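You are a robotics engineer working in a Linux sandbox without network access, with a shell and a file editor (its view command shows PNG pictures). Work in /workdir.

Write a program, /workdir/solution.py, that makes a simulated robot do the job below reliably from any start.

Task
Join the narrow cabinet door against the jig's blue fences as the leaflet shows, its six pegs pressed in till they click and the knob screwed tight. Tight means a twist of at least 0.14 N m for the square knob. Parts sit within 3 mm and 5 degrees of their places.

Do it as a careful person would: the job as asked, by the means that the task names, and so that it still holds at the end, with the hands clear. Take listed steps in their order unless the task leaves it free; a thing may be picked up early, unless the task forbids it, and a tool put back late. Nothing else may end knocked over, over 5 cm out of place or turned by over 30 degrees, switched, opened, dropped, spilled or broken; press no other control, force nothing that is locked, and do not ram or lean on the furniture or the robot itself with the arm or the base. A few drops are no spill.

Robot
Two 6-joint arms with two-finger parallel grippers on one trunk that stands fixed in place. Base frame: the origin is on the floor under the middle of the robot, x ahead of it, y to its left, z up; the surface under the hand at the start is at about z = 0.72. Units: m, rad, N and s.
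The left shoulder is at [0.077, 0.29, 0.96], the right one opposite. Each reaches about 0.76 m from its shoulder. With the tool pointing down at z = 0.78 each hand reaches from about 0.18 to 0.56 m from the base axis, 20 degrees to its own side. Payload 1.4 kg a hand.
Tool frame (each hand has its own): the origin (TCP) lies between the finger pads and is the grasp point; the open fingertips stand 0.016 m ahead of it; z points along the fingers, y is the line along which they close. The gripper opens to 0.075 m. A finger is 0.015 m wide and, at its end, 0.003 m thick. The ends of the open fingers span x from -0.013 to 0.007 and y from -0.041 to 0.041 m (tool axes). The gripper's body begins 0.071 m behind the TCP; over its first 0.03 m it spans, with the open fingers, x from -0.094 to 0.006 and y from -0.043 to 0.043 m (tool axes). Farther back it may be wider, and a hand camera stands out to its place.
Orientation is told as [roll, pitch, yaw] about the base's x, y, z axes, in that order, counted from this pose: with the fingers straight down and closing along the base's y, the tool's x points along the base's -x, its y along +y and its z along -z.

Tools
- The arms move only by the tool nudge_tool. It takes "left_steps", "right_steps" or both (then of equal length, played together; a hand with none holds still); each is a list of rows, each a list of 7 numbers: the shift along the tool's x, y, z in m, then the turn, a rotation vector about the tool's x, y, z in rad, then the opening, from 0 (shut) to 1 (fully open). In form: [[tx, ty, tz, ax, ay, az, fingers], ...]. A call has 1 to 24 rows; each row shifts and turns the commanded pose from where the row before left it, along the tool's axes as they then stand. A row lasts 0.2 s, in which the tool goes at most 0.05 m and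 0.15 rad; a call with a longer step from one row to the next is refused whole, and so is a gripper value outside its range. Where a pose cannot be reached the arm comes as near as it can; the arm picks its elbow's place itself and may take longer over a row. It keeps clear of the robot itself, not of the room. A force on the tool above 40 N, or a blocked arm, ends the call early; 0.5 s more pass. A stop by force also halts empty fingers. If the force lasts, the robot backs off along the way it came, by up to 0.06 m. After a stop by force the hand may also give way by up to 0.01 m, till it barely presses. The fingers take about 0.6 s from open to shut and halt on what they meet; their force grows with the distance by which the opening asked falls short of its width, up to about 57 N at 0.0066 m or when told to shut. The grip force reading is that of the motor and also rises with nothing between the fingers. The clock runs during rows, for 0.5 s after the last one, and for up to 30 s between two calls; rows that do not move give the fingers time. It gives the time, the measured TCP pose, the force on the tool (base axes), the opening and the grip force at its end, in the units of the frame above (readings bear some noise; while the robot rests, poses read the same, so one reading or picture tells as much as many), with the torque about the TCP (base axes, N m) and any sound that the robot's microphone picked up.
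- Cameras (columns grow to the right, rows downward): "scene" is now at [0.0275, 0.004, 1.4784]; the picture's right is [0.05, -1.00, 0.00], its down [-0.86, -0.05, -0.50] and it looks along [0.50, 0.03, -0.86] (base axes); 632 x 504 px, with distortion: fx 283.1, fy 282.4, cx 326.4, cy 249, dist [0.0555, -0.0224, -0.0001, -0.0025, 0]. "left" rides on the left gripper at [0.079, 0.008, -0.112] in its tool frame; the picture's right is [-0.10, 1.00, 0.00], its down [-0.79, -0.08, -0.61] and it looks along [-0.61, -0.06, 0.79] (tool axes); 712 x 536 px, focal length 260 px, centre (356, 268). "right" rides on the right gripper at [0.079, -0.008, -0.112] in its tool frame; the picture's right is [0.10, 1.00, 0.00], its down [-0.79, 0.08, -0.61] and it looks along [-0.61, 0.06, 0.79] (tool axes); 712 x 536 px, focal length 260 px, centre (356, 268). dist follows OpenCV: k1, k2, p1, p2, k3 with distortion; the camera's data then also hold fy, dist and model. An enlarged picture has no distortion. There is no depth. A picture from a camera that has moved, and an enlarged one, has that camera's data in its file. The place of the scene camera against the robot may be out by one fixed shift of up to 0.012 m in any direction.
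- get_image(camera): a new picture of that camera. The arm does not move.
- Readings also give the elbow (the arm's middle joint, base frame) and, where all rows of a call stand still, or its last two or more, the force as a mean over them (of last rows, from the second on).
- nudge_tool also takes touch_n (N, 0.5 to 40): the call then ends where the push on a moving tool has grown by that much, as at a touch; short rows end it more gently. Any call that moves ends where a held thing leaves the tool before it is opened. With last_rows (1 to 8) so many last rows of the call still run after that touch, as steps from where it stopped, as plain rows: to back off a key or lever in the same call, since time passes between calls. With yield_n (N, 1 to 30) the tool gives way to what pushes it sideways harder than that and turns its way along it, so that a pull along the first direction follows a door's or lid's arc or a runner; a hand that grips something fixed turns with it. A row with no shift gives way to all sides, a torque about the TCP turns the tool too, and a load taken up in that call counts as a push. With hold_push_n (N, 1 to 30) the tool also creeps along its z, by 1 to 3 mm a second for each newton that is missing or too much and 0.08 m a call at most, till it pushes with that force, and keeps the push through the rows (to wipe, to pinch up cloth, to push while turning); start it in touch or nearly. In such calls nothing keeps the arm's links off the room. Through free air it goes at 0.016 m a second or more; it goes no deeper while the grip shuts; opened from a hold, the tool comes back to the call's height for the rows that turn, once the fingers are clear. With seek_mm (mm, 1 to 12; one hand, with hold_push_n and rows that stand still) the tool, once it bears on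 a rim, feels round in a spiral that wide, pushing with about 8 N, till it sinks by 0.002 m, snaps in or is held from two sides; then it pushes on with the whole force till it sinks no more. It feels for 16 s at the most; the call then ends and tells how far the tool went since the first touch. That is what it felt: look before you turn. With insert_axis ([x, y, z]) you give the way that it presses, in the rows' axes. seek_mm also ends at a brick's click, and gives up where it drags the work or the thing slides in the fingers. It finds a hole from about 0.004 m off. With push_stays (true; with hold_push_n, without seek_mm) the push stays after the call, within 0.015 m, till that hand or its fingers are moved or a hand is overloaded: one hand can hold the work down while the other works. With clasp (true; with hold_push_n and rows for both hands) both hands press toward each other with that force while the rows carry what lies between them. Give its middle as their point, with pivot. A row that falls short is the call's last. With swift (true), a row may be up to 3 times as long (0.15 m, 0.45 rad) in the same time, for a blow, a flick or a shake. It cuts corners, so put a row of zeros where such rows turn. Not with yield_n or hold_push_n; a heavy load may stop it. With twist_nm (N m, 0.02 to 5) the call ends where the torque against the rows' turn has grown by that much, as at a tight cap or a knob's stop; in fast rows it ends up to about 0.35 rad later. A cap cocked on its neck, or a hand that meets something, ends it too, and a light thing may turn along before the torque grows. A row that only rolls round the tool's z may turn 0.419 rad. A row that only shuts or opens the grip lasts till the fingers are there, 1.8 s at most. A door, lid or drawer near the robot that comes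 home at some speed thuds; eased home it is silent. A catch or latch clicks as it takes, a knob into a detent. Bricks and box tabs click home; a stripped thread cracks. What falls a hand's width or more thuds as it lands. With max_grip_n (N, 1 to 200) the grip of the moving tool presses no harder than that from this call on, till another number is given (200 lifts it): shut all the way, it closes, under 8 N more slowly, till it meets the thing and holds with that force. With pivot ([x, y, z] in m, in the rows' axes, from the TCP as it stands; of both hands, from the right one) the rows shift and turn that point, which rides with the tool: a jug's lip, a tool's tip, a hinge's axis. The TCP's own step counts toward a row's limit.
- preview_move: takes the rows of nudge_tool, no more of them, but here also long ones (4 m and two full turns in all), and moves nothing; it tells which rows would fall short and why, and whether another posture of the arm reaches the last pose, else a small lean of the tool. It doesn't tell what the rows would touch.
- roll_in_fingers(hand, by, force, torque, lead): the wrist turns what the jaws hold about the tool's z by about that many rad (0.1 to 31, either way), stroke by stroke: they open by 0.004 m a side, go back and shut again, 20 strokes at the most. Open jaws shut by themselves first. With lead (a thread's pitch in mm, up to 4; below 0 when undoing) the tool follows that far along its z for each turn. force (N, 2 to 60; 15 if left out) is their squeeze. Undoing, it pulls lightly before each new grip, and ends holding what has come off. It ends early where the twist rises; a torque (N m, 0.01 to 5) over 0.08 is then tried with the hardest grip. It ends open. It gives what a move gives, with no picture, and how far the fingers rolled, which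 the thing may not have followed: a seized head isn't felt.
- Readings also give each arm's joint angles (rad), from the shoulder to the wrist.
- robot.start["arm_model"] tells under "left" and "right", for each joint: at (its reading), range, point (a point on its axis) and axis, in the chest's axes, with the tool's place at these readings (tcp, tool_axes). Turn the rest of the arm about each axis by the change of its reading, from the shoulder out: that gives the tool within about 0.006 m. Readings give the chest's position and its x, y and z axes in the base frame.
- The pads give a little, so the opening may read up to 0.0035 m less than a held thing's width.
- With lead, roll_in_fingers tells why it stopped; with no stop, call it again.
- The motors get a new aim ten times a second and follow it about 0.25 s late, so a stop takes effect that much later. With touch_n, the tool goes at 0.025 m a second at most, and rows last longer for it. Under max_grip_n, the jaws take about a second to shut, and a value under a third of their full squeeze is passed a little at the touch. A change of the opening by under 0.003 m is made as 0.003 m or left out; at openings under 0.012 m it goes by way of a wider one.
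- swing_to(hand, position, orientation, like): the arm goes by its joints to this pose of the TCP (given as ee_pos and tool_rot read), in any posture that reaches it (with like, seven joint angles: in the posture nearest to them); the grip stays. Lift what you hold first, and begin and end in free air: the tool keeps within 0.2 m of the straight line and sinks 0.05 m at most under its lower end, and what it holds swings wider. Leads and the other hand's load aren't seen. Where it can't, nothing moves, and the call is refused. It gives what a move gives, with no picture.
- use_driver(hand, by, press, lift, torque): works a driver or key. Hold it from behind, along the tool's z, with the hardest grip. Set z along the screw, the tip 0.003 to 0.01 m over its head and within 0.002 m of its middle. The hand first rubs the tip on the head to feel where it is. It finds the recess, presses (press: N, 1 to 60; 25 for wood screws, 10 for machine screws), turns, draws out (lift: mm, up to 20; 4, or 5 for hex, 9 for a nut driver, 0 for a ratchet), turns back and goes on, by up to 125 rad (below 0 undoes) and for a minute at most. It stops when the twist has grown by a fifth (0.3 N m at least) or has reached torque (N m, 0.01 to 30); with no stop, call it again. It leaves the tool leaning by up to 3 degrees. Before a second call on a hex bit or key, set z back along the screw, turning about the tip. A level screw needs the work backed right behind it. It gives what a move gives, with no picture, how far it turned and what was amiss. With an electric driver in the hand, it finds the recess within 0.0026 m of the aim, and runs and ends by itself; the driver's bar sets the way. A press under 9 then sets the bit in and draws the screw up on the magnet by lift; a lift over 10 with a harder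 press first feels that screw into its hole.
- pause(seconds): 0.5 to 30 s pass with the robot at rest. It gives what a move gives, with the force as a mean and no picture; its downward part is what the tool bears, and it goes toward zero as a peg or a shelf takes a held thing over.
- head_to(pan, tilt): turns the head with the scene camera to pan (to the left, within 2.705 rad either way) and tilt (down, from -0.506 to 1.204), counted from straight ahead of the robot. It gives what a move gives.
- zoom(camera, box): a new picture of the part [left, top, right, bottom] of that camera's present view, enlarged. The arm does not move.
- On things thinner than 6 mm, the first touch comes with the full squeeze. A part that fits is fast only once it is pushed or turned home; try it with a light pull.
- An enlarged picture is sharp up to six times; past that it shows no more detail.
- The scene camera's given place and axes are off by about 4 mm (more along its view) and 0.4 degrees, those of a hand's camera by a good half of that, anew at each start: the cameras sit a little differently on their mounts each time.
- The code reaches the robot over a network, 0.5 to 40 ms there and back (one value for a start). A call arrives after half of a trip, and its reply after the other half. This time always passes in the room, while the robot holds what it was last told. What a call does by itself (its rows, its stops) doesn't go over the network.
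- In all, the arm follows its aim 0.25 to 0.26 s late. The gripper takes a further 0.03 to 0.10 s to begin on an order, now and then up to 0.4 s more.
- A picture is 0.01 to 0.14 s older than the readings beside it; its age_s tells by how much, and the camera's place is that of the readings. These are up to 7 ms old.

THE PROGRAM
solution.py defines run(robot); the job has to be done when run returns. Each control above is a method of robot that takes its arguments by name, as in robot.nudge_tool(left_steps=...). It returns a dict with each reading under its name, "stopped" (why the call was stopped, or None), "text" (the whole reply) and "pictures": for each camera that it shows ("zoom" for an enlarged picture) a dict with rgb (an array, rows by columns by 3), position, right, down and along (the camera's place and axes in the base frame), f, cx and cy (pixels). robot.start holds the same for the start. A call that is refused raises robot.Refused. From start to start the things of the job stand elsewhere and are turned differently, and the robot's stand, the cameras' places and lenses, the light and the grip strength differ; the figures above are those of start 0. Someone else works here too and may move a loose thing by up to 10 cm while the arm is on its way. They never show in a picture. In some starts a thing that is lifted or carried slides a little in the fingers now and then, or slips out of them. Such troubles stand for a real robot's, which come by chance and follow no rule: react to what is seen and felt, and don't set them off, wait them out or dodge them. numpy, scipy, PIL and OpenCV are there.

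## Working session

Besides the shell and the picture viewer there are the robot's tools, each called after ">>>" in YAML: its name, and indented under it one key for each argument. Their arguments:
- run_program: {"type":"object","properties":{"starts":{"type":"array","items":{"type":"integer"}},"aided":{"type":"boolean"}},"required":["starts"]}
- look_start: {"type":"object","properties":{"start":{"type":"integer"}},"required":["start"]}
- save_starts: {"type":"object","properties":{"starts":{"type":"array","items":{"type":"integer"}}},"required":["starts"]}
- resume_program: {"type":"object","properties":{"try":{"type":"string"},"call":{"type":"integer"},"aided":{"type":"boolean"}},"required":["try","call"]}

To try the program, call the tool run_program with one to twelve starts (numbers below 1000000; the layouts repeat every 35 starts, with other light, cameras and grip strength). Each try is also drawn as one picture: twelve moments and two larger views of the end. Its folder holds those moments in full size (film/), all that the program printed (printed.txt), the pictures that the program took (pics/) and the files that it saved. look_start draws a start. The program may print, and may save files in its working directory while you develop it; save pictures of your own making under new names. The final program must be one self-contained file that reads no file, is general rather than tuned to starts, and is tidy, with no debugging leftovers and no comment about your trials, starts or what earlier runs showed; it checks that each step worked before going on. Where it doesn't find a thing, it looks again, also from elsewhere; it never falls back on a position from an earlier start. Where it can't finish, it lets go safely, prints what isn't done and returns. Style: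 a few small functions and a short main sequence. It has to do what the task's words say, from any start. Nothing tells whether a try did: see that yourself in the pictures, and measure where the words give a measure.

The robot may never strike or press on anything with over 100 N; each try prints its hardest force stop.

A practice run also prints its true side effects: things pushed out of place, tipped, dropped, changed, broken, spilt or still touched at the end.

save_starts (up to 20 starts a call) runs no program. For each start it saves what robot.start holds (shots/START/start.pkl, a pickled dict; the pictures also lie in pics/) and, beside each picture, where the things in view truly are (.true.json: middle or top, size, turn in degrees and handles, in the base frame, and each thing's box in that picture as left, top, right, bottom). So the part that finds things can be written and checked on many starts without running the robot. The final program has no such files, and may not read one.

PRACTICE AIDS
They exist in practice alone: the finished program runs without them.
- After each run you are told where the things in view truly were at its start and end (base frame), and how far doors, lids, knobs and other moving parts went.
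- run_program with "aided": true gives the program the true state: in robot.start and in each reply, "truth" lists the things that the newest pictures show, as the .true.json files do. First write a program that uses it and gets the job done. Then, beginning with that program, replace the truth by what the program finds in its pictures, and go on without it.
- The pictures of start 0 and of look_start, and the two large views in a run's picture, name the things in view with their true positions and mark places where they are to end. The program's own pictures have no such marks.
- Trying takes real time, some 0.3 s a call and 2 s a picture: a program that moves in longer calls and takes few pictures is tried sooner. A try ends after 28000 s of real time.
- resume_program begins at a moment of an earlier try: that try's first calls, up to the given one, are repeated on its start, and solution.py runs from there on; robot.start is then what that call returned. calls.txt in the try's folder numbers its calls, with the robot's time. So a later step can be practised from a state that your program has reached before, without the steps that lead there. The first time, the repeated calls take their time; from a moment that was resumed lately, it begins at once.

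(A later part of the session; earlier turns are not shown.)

>>> run_program:
  starts: [12,13,14,15,16,17,18,19,20,21,22,23]

```text
start 12: the program ran to its end; ended at 5 s after 10 calls; force stops 0; side effects: none; picture: runs/042_start12/film.png
truly, at the start (base frame, m): door stile middle [0.307, 0.062, 0.729], turned -90.0 degrees; door stile middle [0.233, 0.135, 0.729], turned 86.0 degrees; door rail middle [0.424, 0.336, 0.729], turned 61.0 degrees; door rail middle [0.311, 0.363, 0.729], turned 138.0 degrees; knob rail middle [0.57, 0.405, 0.735], turned -74.0 degrees; raised panel middle [0.332, -0.376, 0.729], turned 157.0 degrees; raised panel middle [0.29, -0.198, 0.729], turned 79.0 degrees; walnut peg middle [0.463, -0.139, 0.727], turned 6.0 degrees; walnut peg middle [0.45, -0.23, 0.737], turned -90.0 degrees; walnut peg middle [0.552, -0.349, 0.727], turned -3.0 degrees; walnut peg middle [0.619, -0.138, 0.727], turned 143.0 degrees; walnut peg middle [0.605, -0.182, 0.727], turned -40.0 degrees; walnut peg middle [0.601, -0.275, 0.727], turned 109.0 degrees; square knob middle [0.567, 0.327, 0.732], turned -163.0 degrees; peg holder middle [0.475, -0.23, 0.729], turned -90.0 degrees
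truly, at the end (base frame, m): door stile middle [0.307, 0.062, 0.729], turned -90.0 degrees; door stile middle [0.233, 0.135, 0.729], turned 86.0 degrees; door rail middle [0.424, 0.336, 0.729], turned 61.0 degrees; door rail middle [0.311, 0.363, 0.729], turned 138.0 degrees; knob rail middle [0.57, 0.405, 0.735], turned -74.0 degrees; raised panel middle [0.332, -0.376, 0.729], turned 157.0 degrees; raised panel middle [0.29, -0.198, 0.729], turned 79.0 degrees; walnut peg middle [0.463, -0.139, 0.727], turned 6.0 degrees; walnut peg middle [0.45, -0.23, 0.737], turned -90.0 degrees; walnut peg middle [0.552, -0.349, 0.727], turned -3.0 degrees; walnut peg middle [0.619, -0.138, 0.727], turned 143.0 degrees; walnut peg middle [0.605, -0.182, 0.727], turned -40.0 degrees; walnut peg middle [0.601, -0.275, 0.727], turned 109.0 degrees; square knob middle [0.567, 0.327, 0.732], turned -163.0 degrees; small teal t-shirt middle [0.437, -0.661, 0.746], its own corners (two of the hem, then the upper outer ends) [[0.455, -0.669, 0.721], [0.421, -0.61, 0.721], [0.399, -0.574, 0.725], [0.503, -0.734, 0.721]], the middle of its top edge [0.437, -0.546, 0.721], 24% lying open

start 13: the program ran to its end; ended at 5 s after 10 calls; force stops 0; side effects: none; picture: runs/042_start13/film.png
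truly, at the start (base frame, m): door stile middle [0.407, -0.018, 0.729], turned -90.0 degrees; door stile middle [0.323, -0.008, 0.729], turned 89.0 degrees; door rail middle [0.363, 0.335, 0.729], turned 85.0 degrees; door rail middle [0.366, 0.222, 0.729], turned 39.0 degrees; knob rail middle [0.484, 0.272, 0.735], turned -22.0 degrees; raised panel middle [0.343, -0.305, 0.729], turned -96.0 degrees; raised panel middle [0.429, -0.368, 0.729], turned -97.0 degrees; walnut peg middle [0.657, -0.228, 0.727], turned 76.0 degrees; walnut peg middle [0.394, -0.222, 0.727], turned 86.0 degrees; walnut peg middle [0.551, -0.355, 0.727], turned 154.0 degrees; walnut peg middle [0.704, -0.283, 0.737], turned -116.0 degrees; walnut peg middle [0.684, -0.324, 0.737], turned -116.0 degrees; walnut peg middle [0.647, -0.428, 0.727], turned -112.0 degrees; square knob middle [0.599, 0.296, 0.732], turned -176.0 degrees; peg holder middle [0.661, -0.313, 0.729], turned -116.0 degrees
truly, at the end (base frame, m): door stile middle [0.407, -0.018, 0.729], turned -90.0 degrees; door stile middle [0.323, -0.008, 0.729], turned 89.0 degrees; door rail middle [0.363, 0.335, 0.729], turned 85.0 degrees; door rail middle [0.366, 0.222, 0.729], turned 39.0 degrees; knob rail middle [0.484, 0.272, 0.735], turned -22.0 degrees; raised panel middle [0.343, -0.305, 0.729], turned -96.0 degrees; raised panel middle [0.429, -0.368, 0.729], turned -97.0 degrees; walnut peg middle [0.394, -0.222, 0.727], turned 86.0 degrees; walnut peg middle [0.551, -0.355, 0.727], turned 154.0 degrees; walnut peg middle [0.704, -0.283, 0.737], turned -116.0 degrees; walnut peg middle [0.684, -0.324, 0.737], turned -116.0 degrees; walnut peg middle [0.647, -0.428, 0.727], turned -112.0 degrees; square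 knob middle [0.599, 0.296, 0.732], turned -176.0 degrees

start 14: the program ran to its end; ended at 5 s after 10 calls; force stops 0; side effects: none; picture: runs/042_start14/film.png
truly, at the start (base frame, m): door stile middle [0.31, 0.161, 0.729], turned -89.0 degrees; door stile middle [0.247, 0.14, 0.729], turned 90.0 degrees; door rail middle [0.32, 0.477, 0.729], turned 166.0 degrees; door rail middle [0.288, 0.386, 0.729], turned 99.0 degrees; knob rail middle [0.419, 0.436, 0.735], turned -61.0 degrees; raised panel middle [0.352, -0.287, 0.729], turned -166.0 degrees; raised panel middle [0.325, -0.103, 0.729], turned -69.0 degrees; walnut peg middle [0.446, -0.043, 0.727], turned 166.0 degrees; walnut peg middle [0.396, -0.17, 0.727], turned 130.0 degrees; walnut peg middle [0.489, -0.26, 0.727], turned -24.0 degrees; walnut peg middle [0.57, -0.091, 0.727], turned 38.0 degrees; walnut peg middle [0.532, -0.1, 0.727], turned -97.0 degrees; walnut peg middle [0.585, -0.234, 0.727], turned 120.0 degrees; square knob middle [0.571, 0.44, 0.732], turned -37.0 degrees; peg holder middle [0.475, -0.13, 0.729], turned -90.0 degrees; leaflet middle [0.715, 0.035, 0.853], turned -85.0 degrees
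truly, at the end (base frame, m): door stile middle [0.31, 0.161, 0.729], turned -89.0 degrees; door stile middle [0.247, 0.14, 0.729], turned 90.0 degrees; door rail middle [0.32, 0.477, 0.729], turned 166.0 degrees; door rail middle [0.288, 0.386, 0.729], turned 99.0 degrees; knob rail middle [0.419, 0.436, 0.735], turned -61.0 degrees; raised panel middle [0.352, -0.287, 0.729], turned -166.0 degrees; raised panel middle [0.325, -0.103, 0.729], turned -69.0 degrees; walnut peg middle [0.446, -0.043, 0.727], turned 166.0 degrees; walnut peg middle [0.396, -0.17, 0.727], turned 130.0 degrees; walnut peg middle [0.489, -0.26, 0.727], turned -24.0 degrees; walnut peg middle [0.57, -0.091, 0.727], turned 38.0 degrees; walnut peg middle [0.532, -0.1, 0.727], turned -97.0 degrees; walnut peg middle [0.585, -0.234, 0.727], turned 120.0 degrees; square knob middle [0.571, 0.44, 0.732], turned -37.0 degrees; small teal t-shirt middle [0.437, -0.561, 0.746], its own corners (two of the hem, then the upper outer ends) [[0.455, -0.569, 0.721], [0.421, -0.51, 0.721], [0.399, -0.474, 0.725], [0.503, -0.634, 0.721]], the middle of its top edge [0.437, -0.446, 0.721], 24% lying open

start 15: the program ran to its end; ended at 4 s after 10 calls; force stops 0; side effects: none; picture: runs/042_start15/film.png
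truly, at the start (base frame, m): door stile middle [0.415, 0.192, 0.729], turned -92.0 degrees; door stile middle [0.33, 0.163, 0.729], turned 89.0 degrees; door rail middle [0.624, 0.382, 0.729], turned 116.0 degrees; door rail middle [0.397, 0.451, 0.729], turned 60.0 degrees; raised panel middle [0.347, -0.232, 0.729], turned -81.0 degrees; raised panel middle [0.429, -0.176, 0.729], turned -87.0 degrees; walnut peg middle [0.404, -0.096, 0.727], turned -3.0 degrees; walnut peg middle [0.497, -0.14, 0.727], turned -106.0 degrees; walnut peg middle [0.493, -0.212, 0.727], turned 17.0 degrees; walnut peg middle [0.616, -0.086, 0.727], turned 170.0 degrees; walnut peg middle [0.6, -0.18, 0.737], turned -90.0 degrees; square knob middle [0.494, 0.372, 0.732], turned 133.0 degrees; small teal t-shirt middle [0.537, -0.611, 0.746], its own corners (two of the hem, then the upper outer ends) [[0.555, -0.619, 0.721], [0.521, -0.56, 0.721], [0.499, -0.524, 0.725], [0.603, -0.684, 0.721]], the middle of its top edge [0.537, -0.496, 0.721], 24% lying open
truly, at the end (base frame, m): door stile middle [0.415, 0.192, 0.729], turned -92.0 degrees; door stile middle [0.33, 0.163, 0.729], turned 89.0 degrees; door rail middle [0.624, 0.382, 0.729], turned 116.0 degrees; door rail middle [0.397, 0.451, 0.729], turned 60.0 degrees; knob rail middle [0.764, 0.398, 0.735], turned -67.0 degrees; raised panel middle [0.347, -0.232, 0.729], turned -81.0 degrees; raised panel middle [0.429, -0.176, 0.729], turned -87.0 degrees; walnut peg middle [0.404, -0.096, 0.727], turned -3.0 degrees; walnut peg middle [0.497, -0.14, 0.727], turned -106.0 degrees; walnut peg middle [0.493, -0.212, 0.727], turned 17.0 degrees; walnut peg middle [0.6, -0.18, 0.737], turned -90.0 degrees; square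 knob middle [0.494, 0.372, 0.732], turned 133.0 degrees

start 16: the program ran to its end; ended at 4 s after 10 calls; force stops 0; side effects: none; picture: runs/042_start16/film.png
truly, at the start (base frame, m): door stile middle [0.361, 0.06, 0.729], turned -90.0 degrees; door stile middle [0.282, 0.071, 0.729], turned 87.0 degrees; door rail middle [0.372, 0.413, 0.729], turned -85.0 degrees; door rail middle [0.373, 0.325, 0.729], turned 135.0 degrees; knob rail middle [0.567, 0.365, 0.735], turned 65.0 degrees; raised panel middle [0.34, -0.357, 0.729], turned -1.0 degrees; raised panel middle [0.554, -0.385, 0.729], turned -164.0 degrees; walnut peg middle [0.396, -0.112, 0.731], turned -167.0 degrees; walnut peg middle [0.513, -0.242, 0.737], turned -86.0 degrees; walnut peg middle [0.389, -0.221, 0.727], turned -175.0 degrees; walnut peg middle [0.482, -0.148, 0.727], turned 39.0 degrees; walnut peg middle [0.563, -0.239, 0.737], turned -86.0 degrees; walnut peg middle [0.566, -0.285, 0.737], turned -86.0 degrees; square knob middle [0.476, 0.332, 0.732], turned -76.0 degrees; small teal t-shirt middle [0.487, -0.661, 0.746], its own corners (two of the hem, then the upper outer ends) [[0.505, -0.669, 0.721], [0.471, -0.61, 0.721], [0.449, -0.574, 0.725], [0.553, -0.734, 0.721]], the middle of its top edge [0.487, -0.546, 0.721], 24% lying open
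truly, at the end (base frame, m): door stile middle [0.361, 0.06, 0.729], turned -90.0 degrees; door stile middle [0.282, 0.071, 0.729], turned 87.0 degrees; door rail middle [0.372, 0.413, 0.729], turned -85.0 degrees; door rail middle [0.373, 0.325, 0.729], turned 135.0 degrees; knob rail middle [0.567, 0.365, 0.735], turned 65.0 degrees; raised panel middle [0.34, -0.357, 0.729], turned -1.0 degrees; raised panel middle [0.554, -0.385, 0.729], turned -164.0 degrees; walnut peg middle [0.396, -0.112, 0.731], turned -167.0 degrees; walnut peg middle [0.513, -0.242, 0.737], turned -86.0 degrees; walnut peg middle [0.389, -0.221, 0.727], turned -175.0 degrees; walnut peg middle [0.482, -0.148, 0.727], turned 39.0 degrees; walnut peg middle [0.563, -0.239, 0.737], turned -86.0 degrees; walnut peg middle [0.566, -0.285, 0.737], turned -86.0 degrees; square knob middle [0.476, 0.332, 0.732], turned -76.0 degrees; small teal t-shirt middle [0.487, -0.661, 0.746], its own corners (two of the hem, then the upper outer ends) [[0.505, -0.669, 0.721], [0.471, -0.61, 0.721], [0.449, -0.574, 0.725], [0.553, -0.734, 0.721]], the middle of its top edge [0.487, -0.546, 0.721], 24% lying open

start 17: the program ran to its end; ended at 5 s after 10 calls; force stops 0; side effects: none; picture: runs/042_start17/film.png
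truly, at the start (base frame, m): door stile middle [0.26, 0.063, 0.729], turned -89.0 degrees; door stile middle [0.196, 0.071, 0.729], turned 90.0 degrees; door rail middle [0.303, 0.323, 0.729], turned 95.0 degrees; door rail middle [0.212, 0.324, 0.729], turned 176.0 degrees; knob rail middle [0.425, 0.31, 0.735], turned 110.0 degrees; raised panel middle [0.346, -0.4, 0.729], turned 141.0 degrees; raised panel middle [0.285, -0.259, 0.729], turned 92.0 degrees; walnut peg middle [0.355, -0.174, 0.727], turned -136.0 degrees; walnut peg middle [0.347, -0.218, 0.727], turned -145.0 degrees; walnut peg middle [0.272, -0.162, 0.727], turned 96.0 degrees; walnut peg middle [0.45, -0.184, 0.737], turned -90.0 degrees; walnut peg middle [0.511, -0.184, 0.727], turned -114.0 degrees; walnut peg middle [0.618, -0.309, 0.727], turned -20.0 degrees; square knob middle [0.568, 0.31, 0.732], turned 128.0 degrees; peg holder middle [0.425, -0.23, 0.729], turned -90.0 degrees; leaflet middle [0.653, -0.042, 0.853], turned -86.0 degrees
truly, at the end (base frame, m): door stile middle [0.26, 0.063, 0.729], turned -89.0 degrees; door stile middle [0.196, 0.071, 0.729], turned 90.0 degrees; door rail middle [0.303, 0.323, 0.729], turned 95.0 degrees; door rail middle [0.212, 0.324, 0.729], turned 176.0 degrees; knob rail middle [0.425, 0.31, 0.735], turned 110.0 degrees; raised panel middle [0.346, -0.4, 0.729], turned 141.0 degrees; raised panel middle [0.285, -0.259, 0.729], turned 92.0 degrees; walnut peg middle [0.355, -0.174, 0.727], turned -136.0 degrees; walnut peg middle [0.347, -0.218, 0.727], turned -145.0 degrees; walnut peg middle [0.272, -0.162, 0.727], turned 96.0 degrees; walnut peg middle [0.45, -0.184, 0.737], turned -90.0 degrees; walnut peg middle [0.511, -0.184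, 0.727], turned -114.0 degrees; walnut peg middle [0.618, -0.309, 0.727], turned -20.0 degrees; square knob middle [0.568, 0.31, 0.732], turned 128.0 degrees; small teal t-shirt middle [0.387, -0.661, 0.746], its own corners (two of the hem, then the upper outer ends) [[0.405, -0.669, 0.721], [0.371, -0.61, 0.721], [0.349, -0.574, 0.725], [0.453, -0.734, 0.721]], the middle of its top edge [0.387, -0.546, 0.721], 24% lying open

start 18: the program ran to its end; ended at 5 s after 10 calls; force stops 0; side effects: none; picture: runs/042_start18/film.png
truly, at the start (base frame, m): door stile middle [0.417, 0.142, 0.729], turned -90.0 degrees; door stile middle [0.353, 0.107, 0.729], turned 89.0 degrees; door rail middle [0.529, 0.469, 0.729], turned -89.0 degrees; door rail middle [0.368, 0.387, 0.729], turned -115.0 degrees; knob rail middle [0.527, 0.373, 0.735], turned 114.0 degrees; raised panel middle [0.544, -0.364, 0.729], turned 12.0 degrees; raised panel middle [0.383, -0.176, 0.729], turned -100.0 degrees; walnut peg middle [0.498, -0.11, 0.727], turned 102.0 degrees; walnut peg middle [0.471, -0.192, 0.727], turned -141.0 degrees; walnut peg middle [0.384, -0.272, 0.727], turned 173.0 degrees; walnut peg middle [0.742, -0.101, 0.727], turned 73.0 degrees; walnut peg middle [0.703, -0.142, 0.727], turned 20.0 degrees; walnut peg middle [0.647, -0.247, 0.727], turned 6.0 degrees; square knob middle [0.629, 0.439, 0.732], turned 93.0 degrees; peg holder middle [0.575, -0.18, 0.729], turned -90.0 degrees
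truly, at the end (base frame, m): door stile middle [0.417, 0.142, 0.729], turned -90.0 degrees; door stile middle [0.353, 0.107, 0.729], turned 89.0 degrees; door rail middle [0.529, 0.469, 0.729], turned -89.0 degrees; door rail middle [0.368, 0.387, 0.729], turned -115.0 degrees; knob rail middle [0.527, 0.373, 0.735], turned 114.0 degrees; raised panel middle [0.544, -0.364, 0.729], turned 12.0 degrees; raised panel middle [0.383, -0.176, 0.729], turned -100.0 degrees; walnut peg middle [0.498, -0.11, 0.727], turned 102.0 degrees; walnut peg middle [0.471, -0.192, 0.727], turned -141.0 degrees; walnut peg middle [0.384, -0.272, 0.727], turned 173.0 degrees; walnut peg middle [0.703, -0.142, 0.727], turned 20.0 degrees; walnut peg middle [0.647, -0.247, 0.727], turned 6.0 degrees; square knob middle [0.629, 0.439, 0.732], turned 93.0 degrees

start 19: the program ran to its end; ended at 5 s after 10 calls; force stops 0; side effects: none; picture: runs/042_start19/film.png
truly, at the start (base frame, m): door stile middle [0.371, 0.023, 0.729], turned -91.0 degrees; door stile middle [0.276, -0.016, 0.729], turned 87.0 degrees; door rail middle [0.332, 0.255, 0.729], turned -92.0 degrees; door rail middle [0.323, 0.355, 0.729], turned -6.0 degrees; knob rail middle [0.518, 0.379, 0.735], turned 131.0 degrees; raised panel middle [0.347, -0.307, 0.729], turned 60.0 degrees; raised panel middle [0.533, -0.416, 0.729], turned -4.0 degrees; walnut peg middle [0.458, -0.152, 0.727], turned 171.0 degrees; walnut peg middle [0.36, -0.214, 0.727], turned 64.0 degrees; walnut peg middle [0.516, -0.263, 0.737], turned -89.0 degrees; walnut peg middle [0.624, -0.039, 0.727], turned 92.0 degrees; walnut peg middle [0.565, -0.217, 0.737], turned -89.0 degrees; walnut peg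 middle [0.651, -0.233, 0.727], turned 134.0 degrees; square knob middle [0.541, 0.267, 0.733], turned 171.0 degrees; peg holder middle [0.54, -0.217, 0.729], turned -89.0 degrees
truly, at the end (base frame, m): door stile middle [0.371, 0.023, 0.729], turned -91.0 degrees; door stile middle [0.276, -0.016, 0.729], turned 87.0 degrees; door rail middle [0.332, 0.255, 0.729], turned -92.0 degrees; door rail middle [0.323, 0.355, 0.729], turned -6.0 degrees; knob rail middle [0.518, 0.379, 0.735], turned 131.0 degrees; raised panel middle [0.347, -0.307, 0.729], turned 60.0 degrees; raised panel middle [0.533, -0.416, 0.729], turned -4.0 degrees; walnut peg middle [0.458, -0.152, 0.727], turned 171.0 degrees; walnut peg middle [0.36, -0.214, 0.727], turned 64.0 degrees; walnut peg middle [0.516, -0.263, 0.737], turned -89.0 degrees; walnut peg middle [0.624, -0.039, 0.727], turned 92.0 degrees; walnut peg middle [0.565, -0.217, 0.737], turned -89.0 degrees; walnut peg middle [0.651, -0.233, 0.727], turned 134.0 degrees; square knob middle [0.541, 0.267, 0.733], turned 171.0 degrees; small teal t-shirt middle [0.487, -0.661, 0.746], its own corners (two of the hem, then the upper outer ends) [[0.505, -0.669, 0.721], [0.471, -0.61, 0.721], [0.449, -0.574, 0.725], [0.553, -0.734, 0.721]], the middle of its top edge [0.487, -0.546, 0.721], 24% lying open

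start 20: the program ran to its end; ended at 4 s after 10 calls; force stops 0; side effects: none; picture: runs/042_start20/film.png
truly, at the start (base frame, m): door stile middle [0.412, 0.113, 0.729], turned -91.0 degrees; door stile middle [0.339, 0.1, 0.729], turned 94.0 degrees; door rail middle [0.525, 0.454, 0.729], turned -93.0 degrees; door rail middle [0.659, 0.377, 0.729], turned 144.0 degrees; knob rail middle [0.407, 0.398, 0.735], turned -125.0 degrees; raised panel middle [0.566, -0.322, 0.729], turned 42.0 degrees; raised panel middle [0.428, -0.269, 0.729], turned -43.0 degrees; walnut peg middle [0.452, -0.114, 0.727], turned -171.0 degrees; walnut peg middle [0.513, -0.181, 0.727], turned 109.0 degrees; walnut peg middle [0.55, -0.226, 0.737], turned -90.0 degrees; walnut peg middle [0.655, -0.116, 0.727], turned -154.0 degrees; walnut peg middle [0.6, -0.18, 0.737], turned -90.0 degrees; walnut peg middle [0.692, -0.203, 0.727], turned 99.0 degrees; square knob middle [0.646, 0.479, 0.732], turned -8.0 degrees; peg holder middle [0.575, -0.18, 0.729], turned -90.0 degrees
truly, at the end (base frame, m): door stile middle [0.412, 0.113, 0.729], turned -91.0 degrees; door stile middle [0.339, 0.1, 0.729], turned 94.0 degrees; door rail middle [0.525, 0.454, 0.729], turned -93.0 degrees; door rail middle [0.659, 0.377, 0.729], turned 144.0 degrees; knob rail middle [0.407, 0.398, 0.735], turned -125.0 degrees; raised panel middle [0.566, -0.322, 0.729], turned 42.0 degrees; raised panel middle [0.428, -0.269, 0.729], turned -43.0 degrees; walnut peg middle [0.452, -0.114, 0.727], turned -171.0 degrees; walnut peg middle [0.513, -0.181, 0.727], turned 109.0 degrees; walnut peg middle [0.55, -0.226, 0.737], turned -90.0 degrees; walnut peg middle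 [0.655, -0.116, 0.727], turned -154.0 degrees; walnut peg middle [0.6, -0.18, 0.737], turned -90.0 degrees; walnut peg middle [0.692, -0.203, 0.727], turned 99.0 degrees; square knob middle [0.646, 0.479, 0.732], turned -8.0 degrees

start 21: the program ran to its end; ended at 4 s after 10 calls; force stops 0; side effects: none; picture: runs/042_start21/film.png
truly, at the start (base frame, m): door stile middle [0.363, 0.152, 0.729], turned -90.0 degrees; door stile middle [0.298, 0.086, 0.729], turned 92.0 degrees; door rail middle [0.321, 0.464, 0.729], turned 66.0 degrees; door rail middle [0.284, 0.362, 0.729], turned 162.0 degrees; knob rail middle [0.473, 0.416, 0.735], turned 163.0 degrees; raised panel middle [0.301, -0.196, 0.729], turned -2.0 degrees; raised panel middle [0.406, -0.329, 0.729], turned -126.0 degrees; walnut peg middle [0.358, -0.085, 0.727], turned 97.0 degrees; walnut peg middle [0.425, -0.133, 0.727], turned 110.0 degrees; walnut peg middle [0.599, -0.313, 0.727], turned 113.0 degrees; walnut peg middle [0.58, -0.153, 0.727], turned 94.0 degrees; walnut peg middle [0.55, -0.18, 0.737], turned -90.0 degrees; walnut peg middle [0.498, -0.293, 0.727], turned 160.0 degrees; square knob middle [0.579, 0.354, 0.732], turned 65.0 degrees; small teal t-shirt middle [0.487, -0.611, 0.746], its own corners (two of the hem, then the upper outer ends) [[0.505, -0.619, 0.721], [0.471, -0.56, 0.721], [0.449, -0.524, 0.725], [0.553, -0.684, 0.721]], the middle of its top edge [0.487, -0.496, 0.721], 24% lying open; leaflet middle [0.712, 0.014, 0.853], turned -90.0 degrees
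truly, at the end (base frame, m): door stile middle [0.363, 0.152, 0.729], turned -90.0 degrees; door stile middle [0.298, 0.086, 0.729], turned 92.0 degrees; door rail middle [0.321, 0.464, 0.729], turned 66.0 degrees; door rail middle [0.284, 0.362, 0.729], turned 162.0 degrees; knob rail middle [0.473, 0.416, 0.735], turned 163.0 degrees; raised panel middle [0.301, -0.196, 0.729], turned -2.0 degrees; raised panel middle [0.406, -0.329, 0.729], turned -126.0 degrees; walnut peg middle [0.358, -0.085, 0.727], turned 97.0 degrees; walnut peg middle [0.425, -0.133, 0.727], turned 110.0 degrees; walnut peg middle [0.599, -0.313, 0.727], turned 113.0 degrees; walnut peg middle [0.58, -0.153, 0.727], turned 94.0 degrees; walnut peg middle [0.55, -0.18, 0.737], turned -90.0 degrees; walnut peg middle [0.498, -0.293, 0.727], turned 160.0 degrees; square knob middle [0.579, 0.354, 0.732], turned 65.0 degrees; small teal t-shirt middle [0.487, -0.611, 0.746], its own corners (two of the hem, then the upper outer ends) [[0.505, -0.619, 0.721], [0.471, -0.56, 0.721], [0.449, -0.524, 0.725], [0.553, -0.684, 0.721]], the middle of its top edge [0.487, -0.496, 0.721], 24% lying open

start 22: the program ran to its end; ended at 5 s after 10 calls; force stops 0; side effects: none; picture: runs/042_start22/film.png
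truly, at the start (base frame, m): door stile middle [0.413, -0.025, 0.729], turned -92.0 degrees; door stile middle [0.326, -0.058, 0.729], turned 88.0 degrees; door rail middle [0.38, 0.322, 0.729], turned 40.0 degrees; door rail middle [0.376, 0.236, 0.729], turned 89.0 degrees; knob rail middle [0.535, 0.316, 0.735], turned 94.0 degrees; raised panel middle [0.336, -0.365, 0.729], turned -78.0 degrees; raised panel middle [0.45, -0.326, 0.729], turned -63.0 degrees; walnut peg middle [0.494, -0.216, 0.727], turned 107.0 degrees; walnut peg middle [0.55, -0.28, 0.737], turned -90.0 degrees; walnut peg middle [0.513, -0.432, 0.727], turned -137.0 degrees; walnut peg middle [0.655, -0.234, 0.727], turned 17.0 degrees; walnut peg middle [0.726, -0.347, 0.727], turned 61.0 degrees; walnut peg middle [0.582, -0.417, 0.727], turned -26.0 degrees; square knob middle [0.629, 0.314, 0.732], turned -95.0 degrees; peg holder middle [0.575, -0.28, 0.729], turned -90.0 degrees
truly, at the end (base frame, m): door stile middle [0.413, -0.025, 0.729], turned -92.0 degrees; door stile middle [0.326, -0.058, 0.729], turned 88.0 degrees; door rail middle [0.38, 0.322, 0.729], turned 40.0 degrees; door rail middle [0.376, 0.236, 0.729], turned 89.0 degrees; knob rail middle [0.535, 0.316, 0.735], turned 94.0 degrees; raised panel middle [0.336, -0.365, 0.729], turned -78.0 degrees; raised panel middle [0.45, -0.326, 0.729], turned -63.0 degrees; walnut peg middle [0.494, -0.216, 0.727], turned 107.0 degrees; walnut peg middle [0.55, -0.28, 0.737], turned -90.0 degrees; walnut peg middle [0.513, -0.432, 0.727], turned -137.0 degrees; walnut peg middle [0.655, -0.234, 0.727], turned 17.0 degrees; walnut peg middle [0.726, -0.347, 0.727], turned 61.0 degrees; walnut peg middle [0.582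, -0.417, 0.727], turned -26.0 degrees; square knob middle [0.629, 0.314, 0.732], turned -95.0 degrees

start 23: the program ran to its end; ended at 5 s after 10 calls; force stops 0; side effects: none; picture: runs/042_start23/film.png
truly, at the start (base frame, m): door stile middle [0.369, 0.058, 0.729], turned -89.0 degrees; door stile middle [0.294, 0.019, 0.729], turned 93.0 degrees; door rail middle [0.299, 0.4, 0.729], turned -127.0 degrees; door rail middle [0.298, 0.284, 0.729], turned 179.0 degrees; knob rail middle [0.613, 0.386, 0.735], turned -170.0 degrees; raised panel middle [0.325, -0.335, 0.729], turned 129.0 degrees; raised panel middle [0.399, -0.19, 0.729], turned 104.0 degrees; walnut peg middle [0.504, -0.145, 0.727], turned 127.0 degrees; walnut peg middle [0.412, -0.28, 0.727], turned -82.0 degrees; walnut peg middle [0.466, -0.34, 0.727], turned 121.0 degrees; walnut peg middle [0.686, -0.171, 0.727], turned -18.0 degrees; walnut peg middle [0.634, -0.205, 0.727], turned 135.0 degrees; walnut peg middle [0.701, -0.247, 0.727], turned 24.0 degrees; square knob middle [0.513, 0.314, 0.732], turned 154.0 degrees; peg holder middle [0.525, -0.23, 0.729], turned -90.0 degrees
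truly, at the end (base frame, m): door stile middle [0.369, 0.058, 0.729], turned -89.0 degrees; door stile middle [0.294, 0.019, 0.729], turned 93.0 degrees; door rail middle [0.299, 0.4, 0.729], turned -127.0 degrees; door rail middle [0.298, 0.284, 0.729], turned 179.0 degrees; knob rail middle [0.613, 0.386, 0.735], turned -170.0 degrees; raised panel middle [0.325, -0.335, 0.729], turned 129.0 degrees; raised panel middle [0.399, -0.19, 0.729], turned 104.0 degrees; walnut peg middle [0.504, -0.145, 0.727], turned 127.0 degrees; walnut peg middle [0.412, -0.28, 0.727], turned -82.0 degrees; walnut peg middle [0.466, -0.34, 0.727], turned 121.0 degrees; walnut peg middle [0.686, -0.171, 0.727], turned -18.0 degrees; walnut peg middle [0.634, -0.205, 0.727], turned 135.0 degrees; walnut peg middle [0.701, -0.247, 0.727], turned 24.0 degrees; square knob middle [0.513, 0.314, 0.732], turned 154.0 degrees; small teal t-shirt middle [0.487, -0.661, 0.746], its own corners (two of the hem, then the upper outer ends) [[0.505, -0.669, 0.721], [0.471, -0.61, 0.721], [0.449, -0.574, 0.725], [0.553, -0.734, 0.721]], the middle of its top edge [0.487, -0.546, 0.721], 24% lying open
```

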